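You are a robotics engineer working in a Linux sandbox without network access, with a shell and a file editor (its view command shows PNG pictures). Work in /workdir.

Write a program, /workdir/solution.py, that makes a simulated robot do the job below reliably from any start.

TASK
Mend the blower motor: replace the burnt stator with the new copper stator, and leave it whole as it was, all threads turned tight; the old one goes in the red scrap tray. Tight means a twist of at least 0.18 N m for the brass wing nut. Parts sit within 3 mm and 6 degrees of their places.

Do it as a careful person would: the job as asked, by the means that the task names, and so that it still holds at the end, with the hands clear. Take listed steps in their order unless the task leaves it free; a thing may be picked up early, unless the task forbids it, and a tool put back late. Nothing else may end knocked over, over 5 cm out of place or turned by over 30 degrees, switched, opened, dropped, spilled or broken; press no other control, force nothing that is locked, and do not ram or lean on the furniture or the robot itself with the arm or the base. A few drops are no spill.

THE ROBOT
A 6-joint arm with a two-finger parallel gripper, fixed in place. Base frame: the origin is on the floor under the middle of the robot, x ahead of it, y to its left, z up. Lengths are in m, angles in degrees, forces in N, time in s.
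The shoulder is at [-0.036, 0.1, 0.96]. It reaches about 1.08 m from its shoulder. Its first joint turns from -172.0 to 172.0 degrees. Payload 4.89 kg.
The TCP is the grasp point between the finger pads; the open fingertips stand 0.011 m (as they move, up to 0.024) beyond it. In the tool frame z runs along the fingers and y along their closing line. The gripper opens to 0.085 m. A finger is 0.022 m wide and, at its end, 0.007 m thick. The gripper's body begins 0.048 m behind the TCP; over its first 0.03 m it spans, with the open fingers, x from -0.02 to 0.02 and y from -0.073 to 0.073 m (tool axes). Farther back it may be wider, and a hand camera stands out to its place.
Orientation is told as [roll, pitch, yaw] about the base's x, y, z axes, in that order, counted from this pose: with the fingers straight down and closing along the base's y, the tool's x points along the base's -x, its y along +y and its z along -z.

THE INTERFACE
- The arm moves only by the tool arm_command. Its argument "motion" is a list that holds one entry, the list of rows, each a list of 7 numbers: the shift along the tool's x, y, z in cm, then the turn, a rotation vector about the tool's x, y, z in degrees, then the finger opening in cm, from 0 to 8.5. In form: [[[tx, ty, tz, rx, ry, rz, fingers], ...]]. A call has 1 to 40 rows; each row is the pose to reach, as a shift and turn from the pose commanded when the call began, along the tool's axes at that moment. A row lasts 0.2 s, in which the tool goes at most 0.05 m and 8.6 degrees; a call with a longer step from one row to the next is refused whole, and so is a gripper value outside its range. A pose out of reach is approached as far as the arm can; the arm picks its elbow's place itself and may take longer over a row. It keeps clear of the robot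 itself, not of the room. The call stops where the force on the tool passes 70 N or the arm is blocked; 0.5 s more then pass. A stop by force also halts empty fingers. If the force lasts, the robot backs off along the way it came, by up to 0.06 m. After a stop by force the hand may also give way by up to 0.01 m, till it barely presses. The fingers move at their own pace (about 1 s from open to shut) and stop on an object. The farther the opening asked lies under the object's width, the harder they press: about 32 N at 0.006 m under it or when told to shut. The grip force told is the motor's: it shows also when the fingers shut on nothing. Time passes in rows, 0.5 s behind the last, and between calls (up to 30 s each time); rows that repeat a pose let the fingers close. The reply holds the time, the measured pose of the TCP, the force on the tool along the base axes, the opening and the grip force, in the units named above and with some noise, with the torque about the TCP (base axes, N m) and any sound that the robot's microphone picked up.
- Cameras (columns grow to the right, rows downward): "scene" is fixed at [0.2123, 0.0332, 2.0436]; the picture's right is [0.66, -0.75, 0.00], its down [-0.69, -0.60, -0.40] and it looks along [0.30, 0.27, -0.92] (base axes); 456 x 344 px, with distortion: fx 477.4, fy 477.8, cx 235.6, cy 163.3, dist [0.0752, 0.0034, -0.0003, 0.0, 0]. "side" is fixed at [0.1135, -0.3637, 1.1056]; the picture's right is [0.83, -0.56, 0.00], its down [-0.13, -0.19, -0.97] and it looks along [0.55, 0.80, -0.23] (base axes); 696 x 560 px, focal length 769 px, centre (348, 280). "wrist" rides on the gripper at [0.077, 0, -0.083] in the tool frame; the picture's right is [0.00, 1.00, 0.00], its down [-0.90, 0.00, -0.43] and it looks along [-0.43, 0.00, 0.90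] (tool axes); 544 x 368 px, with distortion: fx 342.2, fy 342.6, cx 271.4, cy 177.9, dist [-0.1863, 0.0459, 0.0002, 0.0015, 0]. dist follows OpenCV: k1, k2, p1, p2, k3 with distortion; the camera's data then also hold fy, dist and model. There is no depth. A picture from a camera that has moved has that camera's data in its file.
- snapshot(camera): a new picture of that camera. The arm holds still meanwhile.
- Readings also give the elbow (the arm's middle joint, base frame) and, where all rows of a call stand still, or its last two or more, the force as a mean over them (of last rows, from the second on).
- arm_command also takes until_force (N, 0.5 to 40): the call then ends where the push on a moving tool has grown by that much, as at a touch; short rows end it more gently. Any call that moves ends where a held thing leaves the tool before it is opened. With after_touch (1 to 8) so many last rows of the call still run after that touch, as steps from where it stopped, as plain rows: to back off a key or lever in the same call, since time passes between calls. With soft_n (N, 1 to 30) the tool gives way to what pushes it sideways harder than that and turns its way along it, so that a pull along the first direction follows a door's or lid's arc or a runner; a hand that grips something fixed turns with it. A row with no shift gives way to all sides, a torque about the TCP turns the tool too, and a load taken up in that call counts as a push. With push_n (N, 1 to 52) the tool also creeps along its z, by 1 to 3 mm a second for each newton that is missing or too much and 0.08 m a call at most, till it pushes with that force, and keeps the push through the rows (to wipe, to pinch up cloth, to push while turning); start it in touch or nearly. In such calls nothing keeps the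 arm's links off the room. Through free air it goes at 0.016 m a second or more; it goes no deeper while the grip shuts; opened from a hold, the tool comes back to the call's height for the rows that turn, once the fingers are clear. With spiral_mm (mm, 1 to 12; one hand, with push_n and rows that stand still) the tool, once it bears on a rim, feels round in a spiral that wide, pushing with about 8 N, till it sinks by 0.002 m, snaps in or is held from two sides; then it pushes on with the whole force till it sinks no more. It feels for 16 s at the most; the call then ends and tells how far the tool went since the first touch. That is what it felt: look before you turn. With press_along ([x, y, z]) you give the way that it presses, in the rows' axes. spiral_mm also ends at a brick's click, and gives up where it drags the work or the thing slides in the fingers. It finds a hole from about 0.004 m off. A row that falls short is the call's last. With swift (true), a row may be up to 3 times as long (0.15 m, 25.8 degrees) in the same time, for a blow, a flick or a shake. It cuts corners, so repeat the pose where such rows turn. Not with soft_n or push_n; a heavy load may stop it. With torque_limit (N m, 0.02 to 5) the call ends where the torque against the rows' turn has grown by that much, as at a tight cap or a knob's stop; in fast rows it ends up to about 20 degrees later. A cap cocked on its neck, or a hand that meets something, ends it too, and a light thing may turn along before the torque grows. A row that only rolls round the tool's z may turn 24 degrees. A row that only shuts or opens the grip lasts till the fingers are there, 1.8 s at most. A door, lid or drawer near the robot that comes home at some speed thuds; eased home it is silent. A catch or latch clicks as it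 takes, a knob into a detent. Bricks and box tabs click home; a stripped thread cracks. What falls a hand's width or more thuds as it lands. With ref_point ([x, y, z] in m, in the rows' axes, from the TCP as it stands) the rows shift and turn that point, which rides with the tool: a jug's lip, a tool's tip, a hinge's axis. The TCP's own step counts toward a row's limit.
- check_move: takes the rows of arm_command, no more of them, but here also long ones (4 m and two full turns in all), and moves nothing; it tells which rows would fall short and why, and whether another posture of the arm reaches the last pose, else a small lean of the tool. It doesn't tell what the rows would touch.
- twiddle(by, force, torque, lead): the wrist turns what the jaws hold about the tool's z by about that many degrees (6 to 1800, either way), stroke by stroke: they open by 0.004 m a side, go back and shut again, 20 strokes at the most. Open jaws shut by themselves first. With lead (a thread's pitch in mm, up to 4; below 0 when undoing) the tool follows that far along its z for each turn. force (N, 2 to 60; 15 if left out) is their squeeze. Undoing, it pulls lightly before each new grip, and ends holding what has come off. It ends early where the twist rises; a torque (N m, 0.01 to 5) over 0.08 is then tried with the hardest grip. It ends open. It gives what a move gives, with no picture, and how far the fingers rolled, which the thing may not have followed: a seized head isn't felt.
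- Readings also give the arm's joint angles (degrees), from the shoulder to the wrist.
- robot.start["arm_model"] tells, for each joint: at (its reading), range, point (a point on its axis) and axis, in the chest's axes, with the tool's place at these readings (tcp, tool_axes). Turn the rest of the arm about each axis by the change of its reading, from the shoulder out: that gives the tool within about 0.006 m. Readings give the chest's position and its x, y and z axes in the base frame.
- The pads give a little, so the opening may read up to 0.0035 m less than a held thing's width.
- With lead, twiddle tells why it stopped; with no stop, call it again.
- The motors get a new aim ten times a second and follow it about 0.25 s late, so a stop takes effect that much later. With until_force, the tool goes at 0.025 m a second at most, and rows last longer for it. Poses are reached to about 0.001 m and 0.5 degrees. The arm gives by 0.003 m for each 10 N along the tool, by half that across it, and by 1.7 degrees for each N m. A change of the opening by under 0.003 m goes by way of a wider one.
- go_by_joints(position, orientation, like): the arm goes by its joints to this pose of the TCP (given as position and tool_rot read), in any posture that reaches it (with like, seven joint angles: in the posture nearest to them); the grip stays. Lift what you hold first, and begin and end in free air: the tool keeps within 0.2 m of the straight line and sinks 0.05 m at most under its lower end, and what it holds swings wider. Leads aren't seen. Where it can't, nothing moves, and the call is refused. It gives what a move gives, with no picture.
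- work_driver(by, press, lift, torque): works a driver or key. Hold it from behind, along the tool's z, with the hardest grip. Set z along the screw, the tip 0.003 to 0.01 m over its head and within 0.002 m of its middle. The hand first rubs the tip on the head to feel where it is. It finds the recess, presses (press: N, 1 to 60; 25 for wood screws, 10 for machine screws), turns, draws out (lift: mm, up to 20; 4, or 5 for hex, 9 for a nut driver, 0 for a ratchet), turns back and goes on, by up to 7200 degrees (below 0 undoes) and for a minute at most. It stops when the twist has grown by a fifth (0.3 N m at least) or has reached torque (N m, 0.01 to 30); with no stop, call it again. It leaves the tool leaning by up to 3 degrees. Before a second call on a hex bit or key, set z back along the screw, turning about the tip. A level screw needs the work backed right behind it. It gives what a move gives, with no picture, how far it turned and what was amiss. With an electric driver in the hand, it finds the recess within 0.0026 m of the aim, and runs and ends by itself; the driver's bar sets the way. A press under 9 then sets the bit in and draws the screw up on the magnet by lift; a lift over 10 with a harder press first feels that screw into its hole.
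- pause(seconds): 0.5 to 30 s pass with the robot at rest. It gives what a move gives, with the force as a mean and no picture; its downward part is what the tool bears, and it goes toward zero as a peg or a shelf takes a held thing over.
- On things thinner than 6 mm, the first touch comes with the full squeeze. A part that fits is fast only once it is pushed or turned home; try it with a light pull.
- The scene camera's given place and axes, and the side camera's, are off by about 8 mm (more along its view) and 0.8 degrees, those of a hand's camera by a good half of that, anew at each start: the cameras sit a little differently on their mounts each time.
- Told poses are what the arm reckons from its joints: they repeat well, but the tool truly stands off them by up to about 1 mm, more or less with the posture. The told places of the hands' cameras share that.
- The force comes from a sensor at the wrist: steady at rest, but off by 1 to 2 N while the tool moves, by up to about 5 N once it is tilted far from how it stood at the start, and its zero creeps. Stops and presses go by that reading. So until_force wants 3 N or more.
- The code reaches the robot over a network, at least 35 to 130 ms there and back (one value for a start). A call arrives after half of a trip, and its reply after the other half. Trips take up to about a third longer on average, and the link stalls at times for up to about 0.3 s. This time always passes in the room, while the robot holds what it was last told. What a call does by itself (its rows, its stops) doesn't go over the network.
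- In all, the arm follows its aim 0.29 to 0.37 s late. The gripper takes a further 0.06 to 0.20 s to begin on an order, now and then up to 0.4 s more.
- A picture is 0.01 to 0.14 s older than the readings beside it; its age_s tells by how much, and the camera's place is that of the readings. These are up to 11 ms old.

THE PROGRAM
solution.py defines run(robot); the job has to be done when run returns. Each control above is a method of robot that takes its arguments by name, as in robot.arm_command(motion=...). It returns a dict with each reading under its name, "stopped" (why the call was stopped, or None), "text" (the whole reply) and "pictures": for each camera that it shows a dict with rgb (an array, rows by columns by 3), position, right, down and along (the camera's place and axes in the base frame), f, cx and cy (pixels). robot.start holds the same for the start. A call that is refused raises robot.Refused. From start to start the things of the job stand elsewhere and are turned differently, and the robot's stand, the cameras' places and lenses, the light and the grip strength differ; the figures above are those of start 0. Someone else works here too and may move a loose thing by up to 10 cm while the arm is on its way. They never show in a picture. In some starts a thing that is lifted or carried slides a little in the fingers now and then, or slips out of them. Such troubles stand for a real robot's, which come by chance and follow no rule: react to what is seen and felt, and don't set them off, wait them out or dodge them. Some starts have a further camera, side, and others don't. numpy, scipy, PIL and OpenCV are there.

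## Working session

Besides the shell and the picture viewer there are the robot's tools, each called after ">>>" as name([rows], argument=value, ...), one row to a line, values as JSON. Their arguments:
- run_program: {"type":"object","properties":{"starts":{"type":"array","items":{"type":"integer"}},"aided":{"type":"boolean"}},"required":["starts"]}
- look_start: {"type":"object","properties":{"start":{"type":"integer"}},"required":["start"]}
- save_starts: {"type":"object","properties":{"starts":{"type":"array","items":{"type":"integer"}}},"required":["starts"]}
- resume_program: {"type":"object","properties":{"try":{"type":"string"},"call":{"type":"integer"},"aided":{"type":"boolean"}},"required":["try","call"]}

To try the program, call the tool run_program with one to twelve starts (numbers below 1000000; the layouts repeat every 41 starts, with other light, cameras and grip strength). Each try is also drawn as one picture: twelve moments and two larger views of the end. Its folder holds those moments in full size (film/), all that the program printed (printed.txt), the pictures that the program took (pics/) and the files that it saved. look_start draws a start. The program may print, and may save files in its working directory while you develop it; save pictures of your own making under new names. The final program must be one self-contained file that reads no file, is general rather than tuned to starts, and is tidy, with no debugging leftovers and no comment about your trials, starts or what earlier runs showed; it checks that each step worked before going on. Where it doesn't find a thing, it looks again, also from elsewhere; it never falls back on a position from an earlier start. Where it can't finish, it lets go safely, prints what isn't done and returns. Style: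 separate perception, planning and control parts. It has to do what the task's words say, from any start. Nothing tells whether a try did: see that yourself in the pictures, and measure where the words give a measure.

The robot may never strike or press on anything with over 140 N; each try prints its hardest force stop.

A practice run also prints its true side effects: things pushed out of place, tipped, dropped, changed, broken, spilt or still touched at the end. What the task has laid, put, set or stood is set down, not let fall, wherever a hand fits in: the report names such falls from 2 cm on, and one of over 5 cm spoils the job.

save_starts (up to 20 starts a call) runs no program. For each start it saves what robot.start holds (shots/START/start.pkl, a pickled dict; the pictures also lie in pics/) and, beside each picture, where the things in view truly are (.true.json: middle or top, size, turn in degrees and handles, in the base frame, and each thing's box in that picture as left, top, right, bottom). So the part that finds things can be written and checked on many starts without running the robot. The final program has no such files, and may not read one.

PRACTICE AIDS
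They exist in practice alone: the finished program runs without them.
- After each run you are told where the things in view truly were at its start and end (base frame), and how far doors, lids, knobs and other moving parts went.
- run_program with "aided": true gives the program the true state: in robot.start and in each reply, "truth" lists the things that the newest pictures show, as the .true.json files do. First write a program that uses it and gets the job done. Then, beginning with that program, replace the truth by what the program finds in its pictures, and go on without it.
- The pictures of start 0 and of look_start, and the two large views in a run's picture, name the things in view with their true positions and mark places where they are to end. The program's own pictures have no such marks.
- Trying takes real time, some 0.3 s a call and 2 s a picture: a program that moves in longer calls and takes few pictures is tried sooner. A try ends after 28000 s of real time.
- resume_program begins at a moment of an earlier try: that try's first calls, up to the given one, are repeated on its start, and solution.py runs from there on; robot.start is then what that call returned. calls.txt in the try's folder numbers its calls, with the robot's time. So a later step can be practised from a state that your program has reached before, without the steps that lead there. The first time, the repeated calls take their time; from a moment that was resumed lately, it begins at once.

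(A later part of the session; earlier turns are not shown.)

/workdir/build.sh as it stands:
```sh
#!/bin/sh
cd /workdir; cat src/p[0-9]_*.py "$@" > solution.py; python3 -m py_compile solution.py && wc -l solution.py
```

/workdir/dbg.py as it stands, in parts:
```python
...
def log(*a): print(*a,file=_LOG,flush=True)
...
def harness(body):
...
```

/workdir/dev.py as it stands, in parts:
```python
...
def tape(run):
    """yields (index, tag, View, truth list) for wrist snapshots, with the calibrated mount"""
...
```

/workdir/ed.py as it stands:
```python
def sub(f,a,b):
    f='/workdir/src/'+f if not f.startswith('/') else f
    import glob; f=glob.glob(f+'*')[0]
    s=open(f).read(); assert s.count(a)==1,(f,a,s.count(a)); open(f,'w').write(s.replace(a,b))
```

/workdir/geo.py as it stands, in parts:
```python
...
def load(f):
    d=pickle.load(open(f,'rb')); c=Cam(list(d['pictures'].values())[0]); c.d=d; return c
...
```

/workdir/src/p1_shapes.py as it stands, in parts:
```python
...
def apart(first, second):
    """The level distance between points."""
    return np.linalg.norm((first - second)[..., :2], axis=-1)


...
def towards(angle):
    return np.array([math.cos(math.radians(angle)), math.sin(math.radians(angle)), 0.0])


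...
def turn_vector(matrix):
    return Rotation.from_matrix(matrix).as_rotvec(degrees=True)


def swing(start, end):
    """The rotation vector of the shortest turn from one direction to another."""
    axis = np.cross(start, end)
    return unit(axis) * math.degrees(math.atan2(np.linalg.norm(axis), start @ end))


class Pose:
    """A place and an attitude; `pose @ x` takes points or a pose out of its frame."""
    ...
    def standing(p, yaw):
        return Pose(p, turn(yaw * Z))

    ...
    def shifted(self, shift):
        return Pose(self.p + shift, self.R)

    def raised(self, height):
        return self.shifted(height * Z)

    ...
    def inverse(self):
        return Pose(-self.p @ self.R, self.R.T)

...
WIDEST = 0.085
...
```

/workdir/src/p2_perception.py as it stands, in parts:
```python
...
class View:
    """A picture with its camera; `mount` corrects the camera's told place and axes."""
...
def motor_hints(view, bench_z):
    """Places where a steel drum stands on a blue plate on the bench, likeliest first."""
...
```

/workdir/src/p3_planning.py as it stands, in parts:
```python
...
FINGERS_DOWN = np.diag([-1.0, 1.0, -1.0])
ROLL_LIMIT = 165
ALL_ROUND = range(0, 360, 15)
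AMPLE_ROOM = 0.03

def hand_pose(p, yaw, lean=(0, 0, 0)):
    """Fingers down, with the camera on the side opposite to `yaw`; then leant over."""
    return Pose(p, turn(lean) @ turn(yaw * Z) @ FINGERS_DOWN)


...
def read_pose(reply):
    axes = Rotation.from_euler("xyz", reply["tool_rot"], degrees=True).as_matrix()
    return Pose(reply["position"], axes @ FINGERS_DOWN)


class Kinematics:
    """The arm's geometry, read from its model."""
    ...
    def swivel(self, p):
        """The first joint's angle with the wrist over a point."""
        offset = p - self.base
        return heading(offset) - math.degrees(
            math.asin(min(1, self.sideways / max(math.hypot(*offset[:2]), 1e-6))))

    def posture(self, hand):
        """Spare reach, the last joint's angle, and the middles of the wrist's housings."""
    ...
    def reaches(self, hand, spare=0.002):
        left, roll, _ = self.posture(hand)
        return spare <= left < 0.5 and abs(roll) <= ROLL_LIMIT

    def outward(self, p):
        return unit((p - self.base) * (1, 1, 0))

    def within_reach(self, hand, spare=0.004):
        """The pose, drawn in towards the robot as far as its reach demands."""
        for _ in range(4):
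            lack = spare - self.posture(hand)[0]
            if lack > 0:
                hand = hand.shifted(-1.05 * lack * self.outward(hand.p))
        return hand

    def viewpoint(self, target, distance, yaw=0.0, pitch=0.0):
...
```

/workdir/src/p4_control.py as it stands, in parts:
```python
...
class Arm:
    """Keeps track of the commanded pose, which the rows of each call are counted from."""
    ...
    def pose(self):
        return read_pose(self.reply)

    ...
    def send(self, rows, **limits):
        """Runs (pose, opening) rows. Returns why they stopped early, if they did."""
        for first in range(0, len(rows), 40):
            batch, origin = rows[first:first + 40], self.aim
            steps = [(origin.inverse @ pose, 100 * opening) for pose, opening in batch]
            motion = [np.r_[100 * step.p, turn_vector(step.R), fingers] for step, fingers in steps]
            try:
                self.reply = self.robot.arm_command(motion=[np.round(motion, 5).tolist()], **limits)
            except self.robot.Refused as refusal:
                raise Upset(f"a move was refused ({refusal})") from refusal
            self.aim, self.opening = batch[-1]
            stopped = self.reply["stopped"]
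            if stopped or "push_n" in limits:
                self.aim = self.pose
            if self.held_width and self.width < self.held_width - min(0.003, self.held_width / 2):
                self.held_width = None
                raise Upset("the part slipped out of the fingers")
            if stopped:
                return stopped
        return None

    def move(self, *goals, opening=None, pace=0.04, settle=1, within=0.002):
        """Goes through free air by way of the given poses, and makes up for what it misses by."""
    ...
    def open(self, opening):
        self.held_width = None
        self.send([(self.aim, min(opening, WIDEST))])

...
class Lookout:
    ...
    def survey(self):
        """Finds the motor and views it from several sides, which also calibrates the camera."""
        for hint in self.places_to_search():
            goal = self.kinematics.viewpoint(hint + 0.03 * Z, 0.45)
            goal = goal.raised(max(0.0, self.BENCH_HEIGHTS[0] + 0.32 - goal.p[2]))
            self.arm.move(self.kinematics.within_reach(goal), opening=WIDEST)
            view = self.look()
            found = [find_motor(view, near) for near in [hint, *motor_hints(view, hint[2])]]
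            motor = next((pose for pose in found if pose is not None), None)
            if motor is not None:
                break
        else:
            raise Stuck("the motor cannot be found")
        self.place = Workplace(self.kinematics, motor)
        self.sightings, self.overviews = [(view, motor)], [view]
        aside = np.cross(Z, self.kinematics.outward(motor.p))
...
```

```bash
cd /workdir; cat > exW.py <<'EOF'
import re
def body(robot):
    arm=Arm(robot); K=arm.kinematics; here=arm.aim
    def rows(poses): return [[np.round(np.r_[100*(here.inverse@p).p,turn_vector((here.inverse@p).R),8.5],4).tolist() for p in poses]]
    def at(bearing,r,z,roll=0,lean=0): return hand_pose(np.r_[K.base[:2],z]+r*towards(bearing),bearing+roll,lean*towards(bearing+90))
    for z in (0.76,0.9,1.06):
      for r in (0.4,0.5,0.6,0.7,0.8):
        out=[]
        for side in (-1,1):
            poses=[at(side*b,r,z) for b in range(30,175,4)]
            try: t=robot.check_move(motion=rows(poses))['text']
            except robot.Refused as e: t='REF '+str(e)
            m=re.search(r'row (\d+)',t)
            out.append('%s %s'%(m and round(K.swivel(poses[int(m[1])-1].p)),t.replace('\n',' ')[:150]))
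        log(z,r,'\n    ',out[0],'\n    ',out[1])
run=harness(body)
EOF
./build.sh dbg.py exW.py
```

```text
2284 solution.py
```

>>> run_program(starts=[0], aided=true)

```text
start 0: the program ran to its end; ended at 2 s after 30 calls; force stops 0; side effects: none; picture: runs/045_start0/film.png
truly, at the start (base frame, m): new copper stator middle [0.73, 0.301, 0.754], turned -39.0 degrees; motor rotor middle [0.68, 0.43, 0.818], turned -90.0 degrees; motor end shield middle [0.68, 0.43, 0.821], turned -90.0 degrees; brass wing nut middle [0.68, 0.477, 0.837], turned -90.0 degrees; brass wing nut middle [0.68, 0.383, 0.837], turned -90.0 degrees; burnt stator middle [0.68, 0.43, 0.797], turned -90.0 degrees; motor scrap top [0.59, 0.155, 0.739], turned -94.0 degrees
truly, at the end (base frame, m): new copper stator middle [0.73, 0.301, 0.754], turned -39.0 degrees; motor rotor middle [0.68, 0.43, 0.818], turned -90.0 degrees; motor end shield middle [0.68, 0.43, 0.821], turned -90.0 degrees; brass wing nut middle [0.68, 0.477, 0.837], turned -90.0 degrees; brass wing nut middle [0.68, 0.383, 0.837], turned -90.0 degrees; burnt stator middle [0.68, 0.43, 0.797], turned -90.0 degrees; motor scrap top [0.59, 0.155, 0.739], turned -94.0 degrees
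calls 30 t 0.0 cpu 0
```

```bash
cd /workdir; cat runs/045_start0/log.txt | cut -c1-200
```

```text
0.76 0.4 
     -114 would fall short: row 17, 18, 19, 20, 21, 22, 23, 24, 25, 26, 27, 28, 29, 30, 31, 32, 33, 34, 35, 36, 37 (row 17: the arm would meet the robot's body; 
     None every row is in reach
0.76 0.5 
     -110 would fall short: row 17, 18, 19, 20, 21, 22, 23, 24, 25, 26, 27, 28, 29, 30, 31, 32, 33, 34, 35, 36, 37 (row 17: the arm would meet the robot's body; 
     None every row is in reach
0.76 0.6 
     -115 would fall short: row 19, 20, 21, 22, 23, 24, 25, 26, 27, 28, 29, 30, 31, 32, 33, 34, 35, 36, 37 (row 19: the arm would meet the robot's body; short b 
     None every row is in reach
0.76 0.7 
     -121 would fall short: row 21, 22, 23, 24, 25, 26, 27, 28, 29, 30, 31, 32, 33, 34, 35, 36, 37 (row 21: the arm would meet the robot's body; short by 0.012  
     None every row is in reach
0.76 0.8 
     -172 would fall short: row 34, 35, 36, 37 (row 34: joint 1 at its end (1 is at the shoulder); short by 0.028 m and 2.0 degrees; no clear posture reaches th 
     None every row is in reach
0.9 0.4 
     -110 would fall short: row 16, 17, 18, 19, 20, 21, 22, 23, 24, 25, 26, 27, 28, 29, 30, 31, 32, 33, 34, 35, 36, 37 (row 16: the arm would meet the robot's b 
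     110 would fall short: row 26, 27, 28, 29, 30, 31, 32, 33, 34, 35, 36, 37 (row 26: the arm would meet the robot's body; short by 0.021 m and 3.0 degrees; a
0.9 0.5 
     -118 would fall short: row 19, 20, 21, 22, 23, 24, 25, 26, 27, 28, 29, 30, 31, 32, 33, 34, 35, 36, 37 (row 19: the arm would meet the robot's body; short b 
     142 would fall short: row 33, 34, 35, 36, 37 (row 33: the arm would meet the robot's body; short by 0.029 m and 3.0 degrees; no clear posture reaches the 
0.9 0.6 
     -111 would fall short: row 18, 19, 20, 21, 22, 23, 24, 25, 26, 27, 28, 29, 30, 31, 32, 33, 34, 35, 36, 37 (row 18: the arm would meet the robot's body; sho 
     None every row is in reach
0.9 0.7 
     -113 would fall short: row 19, 20, 21, 22, 23, 24, 25, 26, 27, 28, 29, 30, 31, 32, 33, 34, 35, 36, 37 (row 19: the arm would meet the robot's body; short b 
     None every row is in reach
0.9 0.8 
     -124 would fall short: row 22, 23, 24, 25, 26, 27, 28, 29, 30, 31, 32, 33, 34, 35, 36, 37 (row 22: the arm would meet the robot's body; short by 0.008 m an 
     None every row is in reach
1.06 0.4 
     -110 would fall short: row 16, 17, 18, 19, 20, 21, 22, 23, 24, 25, 26, 27, 28, 29, 30, 31, 32, 33, 34, 35, 36, 37 (row 16: the arm would meet the robot's b 
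     78 would fall short: row 18, 19, 20, 21, 22, 23, 24, 25, 26, 27, 28, 29, 30, 31, 32, 33, 34, 35, 36, 37 (row 18: the arm would meet the robot's body; sho
1.06 0.5 
     -118 would fall short: row 19, 20, 21, 22, 23, 24, 25, 26, 27, 28, 29, 30, 31, 32, 33, 34, 35, 36, 37 (row 19: the arm would meet the robot's body; short b 
     118 would fall short: row 27, 28, 29, 30, 31, 32, 33, 34, 35, 36, 37 (row 27: the arm would meet the robot's body; short by 0.009 m and 1.0 degrees; anoth
1.06 0.6 
     -115 would fall short: row 19, 20, 21, 22, 23, 24, 25, 26, 27, 28, 29, 30, 31, 32, 33, 34, 35, 36, 37 (row 19: the arm would meet the robot's body; short b 
     149 would fall short: row 34, 35, 36, 37 (row 34: the arm would meet the robot's body; short by 0.017 m and 2.0 degrees; another posture of the arm reache
1.06 0.7 
     -113 would fall short: row 19, 20, 21, 22, 23, 24, 25, 26, 27, 28, 29, 30, 31, 32, 33, 34, 35, 36, 37 (row 19: the arm would meet the robot's body; short b 
     None every row is in reach
1.06 0.8 
     -124 would fall short: row 22, 23, 24, 25, 26, 27, 28, 29, 30, 31, 32, 33, 34, 35, 36, 37 (row 22: the arm would meet the robot's body; short by 0.055 m an 
     None every row is in reach
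```

```bash
cd /workdir; cat > t75.py <<'EOF'
exec(open('dev.py').read())
import collections,re
C=collections.Counter(); sw=[]
for run in sorted(glob.glob('runs/03[1-9]_start*')+glob.glob('runs/04[234]_start*')):
    if run.endswith('128'): continue
    try: T=pickle.load(open(run+'/tape.pkl','rb'))
    except Exception: continue
    lo=0
    for i,e in enumerate(T[1:],1):
        if e[0]=='arm_command':
            lo=min(lo,e[2]['joint angles'][0])
            m=re.search(r'out of reach.*',e[2]['text'])
            if m: print(run[5:],i,e[3],len(e[1]['motion'][0]),m[0][48:200]); keys=list(e[2])
    sw.append((lo,run))
print(sorted(sw)[:8]); print(keys)
EOF
python3 t75.py 2>&1 | tail -50
```

```text
[(-100.6, 'runs/042_start110'), (-100.6, 'runs/043_start110'), (-98.5, 'runs/034_start5'), (-97.1, 'runs/038_start87'), (-69.4, 'runs/034_start15'), (-63.0, 'runs/031_start57'), (-62.9, 'runs/039_start98'), (-61.6, 'runs/033_start15')]
Traceback (most recent call last):
  File "/workdir/t75.py", line 15, in <module>
    print(sorted(sw)[:8]); print(keys)
                                 ^^^^
NameError: name 'keys' is not defined
```

```bash
cd /workdir; python3 - <<'EOF'
from ed import sub
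sub('p3','''ROLL_LIMIT = 165
''','''ROLL_LIMIT = 165
SWIVEL_LIMIT = 106  # farther round, the upper arm meets the robot's body
''')
sub('p3','''        left, roll, _ = self.posture(hand)
        return spare <= left < 0.5 and abs(roll) <= ROLL_LIMIT
''','''        left, roll, housings = self.posture(hand)
        return (spare <= left < 0.5 and abs(roll) <= ROLL_LIMIT
                and abs(self.swivel(housings[2])) < SWIVEL_LIMIT + 0.1)
''')
sub('p3','''    def within_reach(self, hand, spare=0.004):
        """The pose, drawn in towards the robot as far as its reach demands."""
        for _ in range(4):
            lack = spare - self.posture(hand)[0]
            if lack > 0:
                hand = hand.shifted(-1.05 * lack * self.outward(hand.p))
        return hand
''','''    def swung(self, hand, angle):
        """The pose after a turn of the first joint alone."""
        return Pose.standing(self.base, angle) @ hand.shifted(-self.base)

    def way_round(self, start, goal):
        """A long way, which begins with a swing so that the arm keeps off the robot's body."""
        angle = self.swivel(goal.p) - self.swivel(start.p)
        count = math.ceil(abs(angle) / 15)
        return [self.swung(start, angle * k / count) for k in range(1, count)] + [goal]

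    def within_reach(self, hand, spare=0.004):
        """The pose, drawn in and round to the robot's front as far as its reach demands."""
        for _ in range(4):
            lack = spare - self.posture(hand)[0]
            if lack > 0:
                hand = hand.shifted(-1.05 * lack * self.outward(hand.p))
        swivel = self.swivel(hand.p - self.tool * hand.axis)
        return self.swung(hand, np.clip(swivel, -SWIVEL_LIMIT, SWIVEL_LIMIT) - swivel)
''')
sub('p4','''            stopped = self.reply["stopped"]
            if stopped or "push_n" in limits:
                self.aim = self.pose
''','''            short = np.linalg.norm(self.pose.p - self.aim.p) > 0.012
            stopped = self.reply["stopped"] or (short and "the arm fell short")
            if stopped or "push_n" in limits:
                self.aim = self.pose
''')
sub('p4','''            goal = goal.raised(max(0.0, self.BENCH_HEIGHTS[0] + 0.32 - goal.p[2]))
            self.arm.move(self.kinematics.within_reach(goal), opening=WIDEST)
''','''            goal = goal.raised(max(0.0, self.BENCH_HEIGHTS[0] + 0.32 - goal.p[2]))
            way = self.kinematics.way_round(self.arm.aim, self.kinematics.within_reach(goal))
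            self.arm.move(*way, opening=WIDEST)
''')
EOF
cat > t76.py <<'EOF'
exec(open('dev.py').read())
# how far does the end pose of an unstopped call lie from its aim?
M=[]
for run in sorted(glob.glob('runs/03[2-9]_start*')+glob.glob('runs/04[24]_start*')):
    if run.endswith('128'): continue
    try: T=pickle.load(open(run+'/tape.pkl','rb'))
    except Exception: continue
    aim=read_pose(T[0][2]); last=aim
    for i,e in enumerate(T[1:],1):
        if e[0]=='arm_command':
            row=np.array(e[1]['motion'][0][-1]); pose=read_pose(e[2])
            if not e[2]['stopped'] and 'push_n' not in e[1]: M.append((np.linalg.norm((last@(row[:3]/100))-pose.p),run[5:],i,e[3]))
            last=pose
M.sort(reverse=True); print(len(M)); [print('%.4f'%m[0],*m[1:]) for m in M[:12]]
EOF
python3 t76.py
```

```text
32927
0.0224 032_start11 122 go.move.gsend
0.0074 032_start14 255 recover.feel.gsend
0.0073 033_start27 223 let_go.move.gsend
0.0069 033_start2 243 press_home.feel.gsend
0.0069 032_start24 328 press_home.feel.gsend
0.0068 032_start24 329 press_home.move.gsend
0.0068 033_start10 351 press_home.move.gsend
0.0067 033_start4 291 press_home.feel.gsend
0.0067 033_start27 452 press_home.move.gsend
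0.0066 033_start2 300 press_home.move.gsend
0.0066 033_start24 248 press_home.feel.gsend
0.0066 042_start108 183 check_seat.press_home.feel
```

```bash
cd /workdir; grep -E "^  (18[0-5]) |^PRESS" runs/042_start108/log.txt | cut -c1-220; grep -E "^  (12[0-3]) " runs/032_start11/log.txt | cut -c1-220; grep -h "^PRESS" runs/04[24]*/log.txt | sort -k4 -n | awk '{printf "%s %s; ", $3,$4}'; python3 - <<'EOF'
import pickle
T=pickle.load(open('/workdir/runs/042_start108/tape.pkl','rb')); print(T[183][2]['text'])
T=pickle.load(open('/workdir/runs/032_start11/tape.pkl','rb')); print(T[121][2]['text']);print(T[122][2]['text'])
EOF
```

```text
  180 t446 lower_over_shaft.let_go.open 1  0.7302 0.5787 0.8218 | 0.1 1.1 58.8 F -0.13 0.85 -0.91 Tz -0.01 w 0.0851 0.1  
  181 t448 lower_over_shaft.let_go.move 8  0.7306 0.5792 0.8879 | 0.1 1.1 58.8 F 0.1 0.6 -0.9 Tz -0.03 w 0.0851 0.1  
  182 t450 check_seat.press_home.move 6  0.7301 0.5785 0.8516 | 0.0 0.4 58.8 F -0.3 0.5 0.1 Tz 0.0 w 0.0483 0.0  
  183 t454 check_seat.press_home.feel 16 until=12 0.7304 0.5783 0.8372 | 0.1 0.0 58.8 F -2.8 -2.0 11.2 Tz 0.04 w 0.0493 1.8  
  184 t456 check_seat.press_home.move 8  0.7302 0.5785 0.8968 | 0.0 0.3 58.8 F -0.4 0.7 -0.7 Tz -0.03 w 0.0483 0.0  
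PRESS new stator -0.08
  185 t459 examine.go.move 10  0.5991 0.6953 0.8774 | 0.2 0.2 98.3 F 0.1 0.5 -0.2 Tz -0.01 w 0.0851 0.1  
PRESS end shield 0.04
  120 t340 go.move.gsend 14  0.5709 0.6744 0.8224 | -0.2 0.1 7.9 F 0.1 0.0 0.6 Tz 0.0 w 0.0853 0.2  
  121 snap wrist take_nut_off.locate.examine
  122 t344 go.move.gsend 8  0.6595 0.6274 0.8557 | 0.5 3.3 29.3 F -60.7 -21.2 -1.2 Tz -0.56 w 0.0448 0.0  
  123 t345 go.move.gsend 3  0.6598 0.626 0.8541 | 0.4 4.1 29.3 F -8.3 -2.9 2.7 Tz -0.06 w 0.0473 0.0 stopped in row 2: the force on the tool passed its limit at 99 N (the readings are from af 
stator -0.58; stator -0.58; stator -0.38; stator -0.38; stator -0.38; shield -0.36; shield -0.36; stator -0.28; stator -0.28; stator -0.28; shield -0.26; shield -0.26; shield -0.26; shield -0.26; shield -0.26; stator -0.18; stator -0.18; stator -0.18; stator -0.18; shield -0.16; shield -0.16; stator -0.08; stator -0.08; stator -0.08; stator -0.08; stator -0.08; stator -0.08; shield -0.06; shield -0.06; shield -0.06; shield -0.06; shield -0.06; stator 0.02; stator 0.02; stator 0.02; shield 0.04; shield 0.04; shield 0.04; shield 0.04; shield 0.04; shield 0.04; stator 0.12; stator 0.12; shield 0.14; shield 0.14; shield 0.34; time_s: 453.7
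position: [0.7304, 0.5783, 0.8372]
tool_rot: [0.1, 0.0, 58.8]
wrist_force: [-2.8, -2.0, 11.2]
torque: [-0.02, 0.11, 0.04]
width: 0.0493
finger_force: 1.8
joint angles: [32.1, 65.8, 0.0, 32.3, 98.0, 89.9, -26.8]
elbow: [0.3849, 0.2121, 1.1342]
joints allow a turn about the tool's z of: [200.0, -140.0]
chest position: [-0.0004, -0.0002, 0.9598]
chest axes: [[1.0, 0.0, 0.0003], [0.0, 1.0, 0.0003], [-0.0003, -0.0003, 1.0]]
taken
time_s: 343.7
position: [0.6595, 0.6274, 0.8557]
tool_rot: [0.5, 3.3, 29.3]
wrist_force: [-60.7, -21.2, -1.2]
torque: [-0.35, 0.81, -0.56]
width: 0.0448
finger_force: 0.0
joint angles: [37.1, 64.1, 0.0, 32.2, 93.1, 89.0, 7.8]
elbow: [0.3609, 0.2359, 1.1451]
joints allow a turn about the tool's z of: [160.0, -180.0]
chest position: [-0.0014, -0.0004, 0.9599]
chest axes: [[1.0, 0.0, 0.0015], [0.0, 1.0, 0.0005], [-0.0015, -0.0005, 1.0]]
```

>>> save_starts(starts=[169,210,251,292,333,374,151,192,233,274,315,356,138,179,220,261,139,180,221,262])

```text
shots/169: start.pkl, pics/000_scene.true.json, pics/000_wrist.true.json, pics/000_side.true.json
shots/210: start.pkl, pics/000_scene.true.json, pics/000_wrist.true.json, pics/000_side.true.json
shots/251: start.pkl, pics/000_scene.true.json, pics/000_wrist.true.json, pics/000_side.true.json
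shots/292: start.pkl, pics/000_scene.true.json, pics/000_wrist.true.json, pics/000_side.true.json
shots/333: start.pkl, pics/000_scene.true.json, pics/000_wrist.true.json, pics/000_side.true.json
shots/374: start.pkl, pics/000_scene.true.json, pics/000_wrist.true.json, pics/000_side.true.json
shots/151: start.pkl, pics/000_scene.true.json, pics/000_wrist.true.json, pics/000_side.true.json
shots/192: start.pkl, pics/000_scene.true.json, pics/000_wrist.true.json, pics/000_side.true.json
shots/233: start.pkl, pics/000_scene.true.json, pics/000_wrist.true.json, pics/000_side.true.json
shots/274: start.pkl, pics/000_scene.true.json, pics/000_wrist.true.json, pics/000_side.true.json
shots/315: start.pkl, pics/000_scene.true.json, pics/000_wrist.true.json, pics/000_side.true.json
shots/356: start.pkl, pics/000_scene.true.json, pics/000_wrist.true.json, pics/000_side.true.json
shots/138: start.pkl, pics/000_scene.true.json, pics/000_wrist.true.json, pics/000_side.true.json
shots/179: start.pkl, pics/000_scene.true.json, pics/000_wrist.true.json, pics/000_side.true.json
shots/220: start.pkl, pics/000_scene.true.json, pics/000_wrist.true.json, pics/000_side.true.json
shots/261: start.pkl, pics/000_scene.true.json, pics/000_wrist.true.json, pics/000_side.true.json
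shots/139: start.pkl, pics/000_scene.true.json, pics/000_wrist.true.json, pics/000_side.true.json
shots/180: start.pkl, pics/000_scene.true.json, pics/000_wrist.true.json, pics/000_side.true.json
shots/221: start.pkl, pics/000_scene.true.json, pics/000_wrist.true.json, pics/000_side.true.json
shots/262: start.pkl, pics/000_scene.true.json, pics/000_wrist.true.json, pics/000_side.true.json
```

>>> save_starts(starts=[133,134,135,136,137,140,141,142,143,144,145,146,147,148,149,150,152,164,165,166])

```text
shots/133: start.pkl, pics/000_scene.true.json, pics/000_wrist.true.json, pics/000_side.true.json
shots/134: start.pkl, pics/000_scene.true.json, pics/000_wrist.true.json, pics/000_side.true.json
shots/135: start.pkl, pics/000_scene.true.json, pics/000_wrist.true.json, pics/000_side.true.json
shots/136: start.pkl, pics/000_scene.true.json, pics/000_wrist.true.json, pics/000_side.true.json
shots/137: start.pkl, pics/000_scene.true.json, pics/000_wrist.true.json, pics/000_side.true.json
shots/140: start.pkl, pics/000_scene.true.json, pics/000_wrist.true.json, pics/000_side.true.json
shots/141: start.pkl, pics/000_scene.true.json, pics/000_wrist.true.json, pics/000_side.true.json
shots/142: start.pkl, pics/000_scene.true.json, pics/000_wrist.true.json, pics/000_side.true.json
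shots/143: start.pkl, pics/000_scene.true.json, pics/000_wrist.true.json, pics/000_side.true.json
shots/144: start.pkl, pics/000_scene.true.json, pics/000_wrist.true.json, pics/000_side.true.json
shots/145: start.pkl, pics/000_scene.true.json, pics/000_wrist.true.json, pics/000_side.true.json
shots/146: start.pkl, pics/000_scene.true.json, pics/000_wrist.true.json, pics/000_side.true.json
shots/147: start.pkl, pics/000_scene.true.json, pics/000_wrist.true.json, pics/000_side.true.json
shots/148: start.pkl, pics/000_scene.true.json, pics/000_wrist.true.json, pics/000_side.true.json
shots/149: start.pkl, pics/000_scene.true.json, pics/000_wrist.true.json, pics/000_side.true.json
shots/150: start.pkl, pics/000_scene.true.json, pics/000_wrist.true.json, pics/000_side.true.json
shots/152: start.pkl, pics/000_scene.true.json, pics/000_wrist.true.json, pics/000_side.true.json
shots/164: start.pkl, pics/000_scene.true.json, pics/000_wrist.true.json, pics/000_side.true.json
shots/165: start.pkl, pics/000_scene.true.json, pics/000_wrist.true.json, pics/000_side.true.json
shots/166: start.pkl, pics/000_scene.true.json, pics/000_wrist.true.json, pics/000_side.true.json
```

>>> save_starts(starts=[167,168,170,171,172,173,174,175,176,177,178,181,182,183,184,185,186,187,188,189])

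```text
shots/167: start.pkl, pics/000_scene.true.json, pics/000_wrist.true.json, pics/000_side.true.json
shots/168: start.pkl, pics/000_scene.true.json, pics/000_wrist.true.json, pics/000_side.true.json
shots/170: start.pkl, pics/000_scene.true.json, pics/000_wrist.true.json, pics/000_side.true.json
shots/171: start.pkl, pics/000_scene.true.json, pics/000_wrist.true.json, pics/000_side.true.json
shots/172: start.pkl, pics/000_scene.true.json, pics/000_wrist.true.json, pics/000_side.true.json
shots/173: start.pkl, pics/000_scene.true.json, pics/000_wrist.true.json, pics/000_side.true.json
shots/174: start.pkl, pics/000_scene.true.json, pics/000_wrist.true.json, pics/000_side.true.json
shots/175: start.pkl, pics/000_scene.true.json, pics/000_wrist.true.json, pics/000_side.true.json
shots/176: start.pkl, pics/000_scene.true.json, pics/000_wrist.true.json, pics/000_side.true.json
shots/177: start.pkl, pics/000_scene.true.json, pics/000_wrist.true.json, pics/000_side.true.json
shots/178: start.pkl, pics/000_scene.true.json, pics/000_wrist.true.json, pics/000_side.true.json
shots/181: start.pkl, pics/000_scene.true.json, pics/000_wrist.true.json, pics/000_side.true.json
shots/182: start.pkl, pics/000_scene.true.json, pics/000_wrist.true.json, pics/000_side.true.json
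shots/183: start.pkl, pics/000_scene.true.json, pics/000_wrist.true.json, pics/000_side.true.json
shots/184: start.pkl, pics/000_scene.true.json, pics/000_wrist.true.json, pics/000_side.true.json
shots/185: start.pkl, pics/000_scene.true.json, pics/000_wrist.true.json, pics/000_side.true.json
shots/186: start.pkl, pics/000_scene.true.json, pics/000_wrist.true.json, pics/000_side.true.json
shots/187: start.pkl, pics/000_scene.true.json, pics/000_wrist.true.json, pics/000_side.true.json
shots/188: start.pkl, pics/000_scene.true.json, pics/000_wrist.true.json, pics/000_side.true.json
shots/189: start.pkl, pics/000_scene.true.json, pics/000_wrist.true.json, pics/000_side.true.json
```

```bash
cd /workdir; cat > t77.py <<'EOF'
exec(open('dev.py').read())
import json
S=pickle.load(open('v/starts.pkl','rb'))
for f in glob.glob('shots/*/start.pkl'): S[int(f.split('/')[1])]=pickle.load(open(f,'rb'))
motor={}
for n,s in S.items():
    ts=s.get('truth') or []
    if not ts and glob.glob(f'shots/{n}/pics/000_scene.true.json'):
        j=json.load(open(f'shots/{n}/pics/000_scene.true.json')); ts=j if isinstance(j,list) else j.get('things',j)
    for t in ts:
        if isinstance(t,dict) and 'shield' in t['name']: motor[n%41]=np.array(t.get('centre',t.get('middle')))
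bad=0
for n,s in sorted(S.items()):
    K=Kinematics(s); hand=read_pose(s); v=View(s['pictures']['scene']); m=motor[n%41]
    hs=[h for h in motor_hints(v,0.74) if 0.4<apart(h,K.base)<1]
    miss=apart(hs[0],m) if hs else 9
    j=s['joint angles']; r=apart(hand.p,K.base)
    odd=miss>0.04 or not -80<j[0]<76 or not 0.35<r<0.65 or not 1.03<hand.p[2]<1.17 or abs(j[5]-90)>1 or abs(j[6]-j[0])>1 or s['width']<0.08
    if odd: print(n,n%41,'miss %.3f'%miss,'r %.2f'%r,s['position'],s['tool_rot'],j,sorted(s['pictures']))
print(len(S))
EOF
python3 t77.py
```

```text
0 0 miss 0.042 r 0.46 [0.2812, 0.398, 1.0577] [0.0, 0.0, 0.0] [43.8, -6.5, 0.0, 108.6, 102.1, 90.0, 43.8] ['scene', 'side', 'wrist']
110 28 miss 0.007 r 0.56 [0.0453, -0.5585, 1.0554] [0.0, 0.0, 0.0] [-105.4, 8.0, 0.0, 94.3, 102.3, 90.0, -105.4] ['scene', 'side', 'wrist']
128 5 miss 0.008 r 0.79 [-0.205, -0.7481, 1.0875] [0.0, 0.0, -0.1] [-119.2, 44.1, 0.0, 36.5, 80.5, 90.0, -119.1] ['scene', 'side', 'wrist']
169 5 miss 0.012 r 0.80 [-0.282, -0.723, 1.1262] [0.0, 0.0, 0.0] [-124.9, 48.2, 0.0, 23.3, 71.5, 90.0, -124.9] ['scene', 'side', 'wrist']
192 28 miss 0.014 r 0.79 [-0.1583, -0.7596, 1.0242] [0.0, 0.0, 0.0] [-115.8, 42.5, 0.0, 48.6, 91.1, 90.0, -115.8] ['scene', 'side', 'wrist']
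261 15 miss 0.009 r 0.53 [0.1676, -0.5151, 1.1347] [-0.1, 0.0, 0.0] [-92.9, 2.2, 0.0, 89.0, 91.3, 90.0, -93.0] ['scene', 'side', 'wrist']
292 5 miss 0.006 r 0.56 [0.0357, -0.5592, 1.1086] [0.0, 0.0, 0.0] [-106.3, 7.1, 0.0, 87.4, 94.5, 90.0, -106.4] ['scene', 'side', 'wrist']
333 5 miss 0.012 r 0.57 [0.0856, -0.566, 1.1313] [0.0, 0.0, -0.1] [-101.0, 7.9, 0.0, 83.2, 91.1, 90.0, -101.0] ['scene', 'side', 'wrist']
356 28 miss 0.029 r 0.79 [-0.1369, -0.7643, 1.0245] [-0.2, 0.0, 0.0] [-114.3, 42.1, 0.0, 49.2, 91.5, 89.9, -114.2] ['scene', 'side', 'wrist']
374 5 miss 0.006 r 0.54 [0.1255, -0.5334, 1.1137] [0.0, 0.0, 0.0] [-97.4, 4.0, 0.0, 90.2, 94.1, 90.0, -97.5] ['scene', 'side', 'wrist']
144
```

```bash
cd /workdir; python3 - <<'EOF'
from ed import sub
sub('p3','''        """A long way, which begins with a swing so that the arm keeps off the robot's body."""
        angle = self.swivel(goal.p) - self.swivel(start.p)
        count = math.ceil(abs(angle) / 15)
        return [self.swung(start, angle * k / count) for k in range(1, count)] + [goal]
''','''        """A long way that keeps off the robot's body; it begins with a plain swing."""
        angle = self.swivel(goal.p) - self.swivel(start.p)
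        count, rest = math.ceil(abs(angle) / 15), self.swung(goal, -angle).p - start.p
        return [self.swung(start.shifted(rest * k / count), angle * (k + 1) / count)
                for k in range(count - 1)] + [goal]
''')
EOF
./build.sh; python3 lint.py; ./build.sh dbg.py
```

```text
2195 solution.py
unused ['brass', 'burnt', 'run']
undefined set()
unused in outline ['_eye']
lines 2196 {100: 0, 105: 0, 110: 0}
2284 solution.py
```

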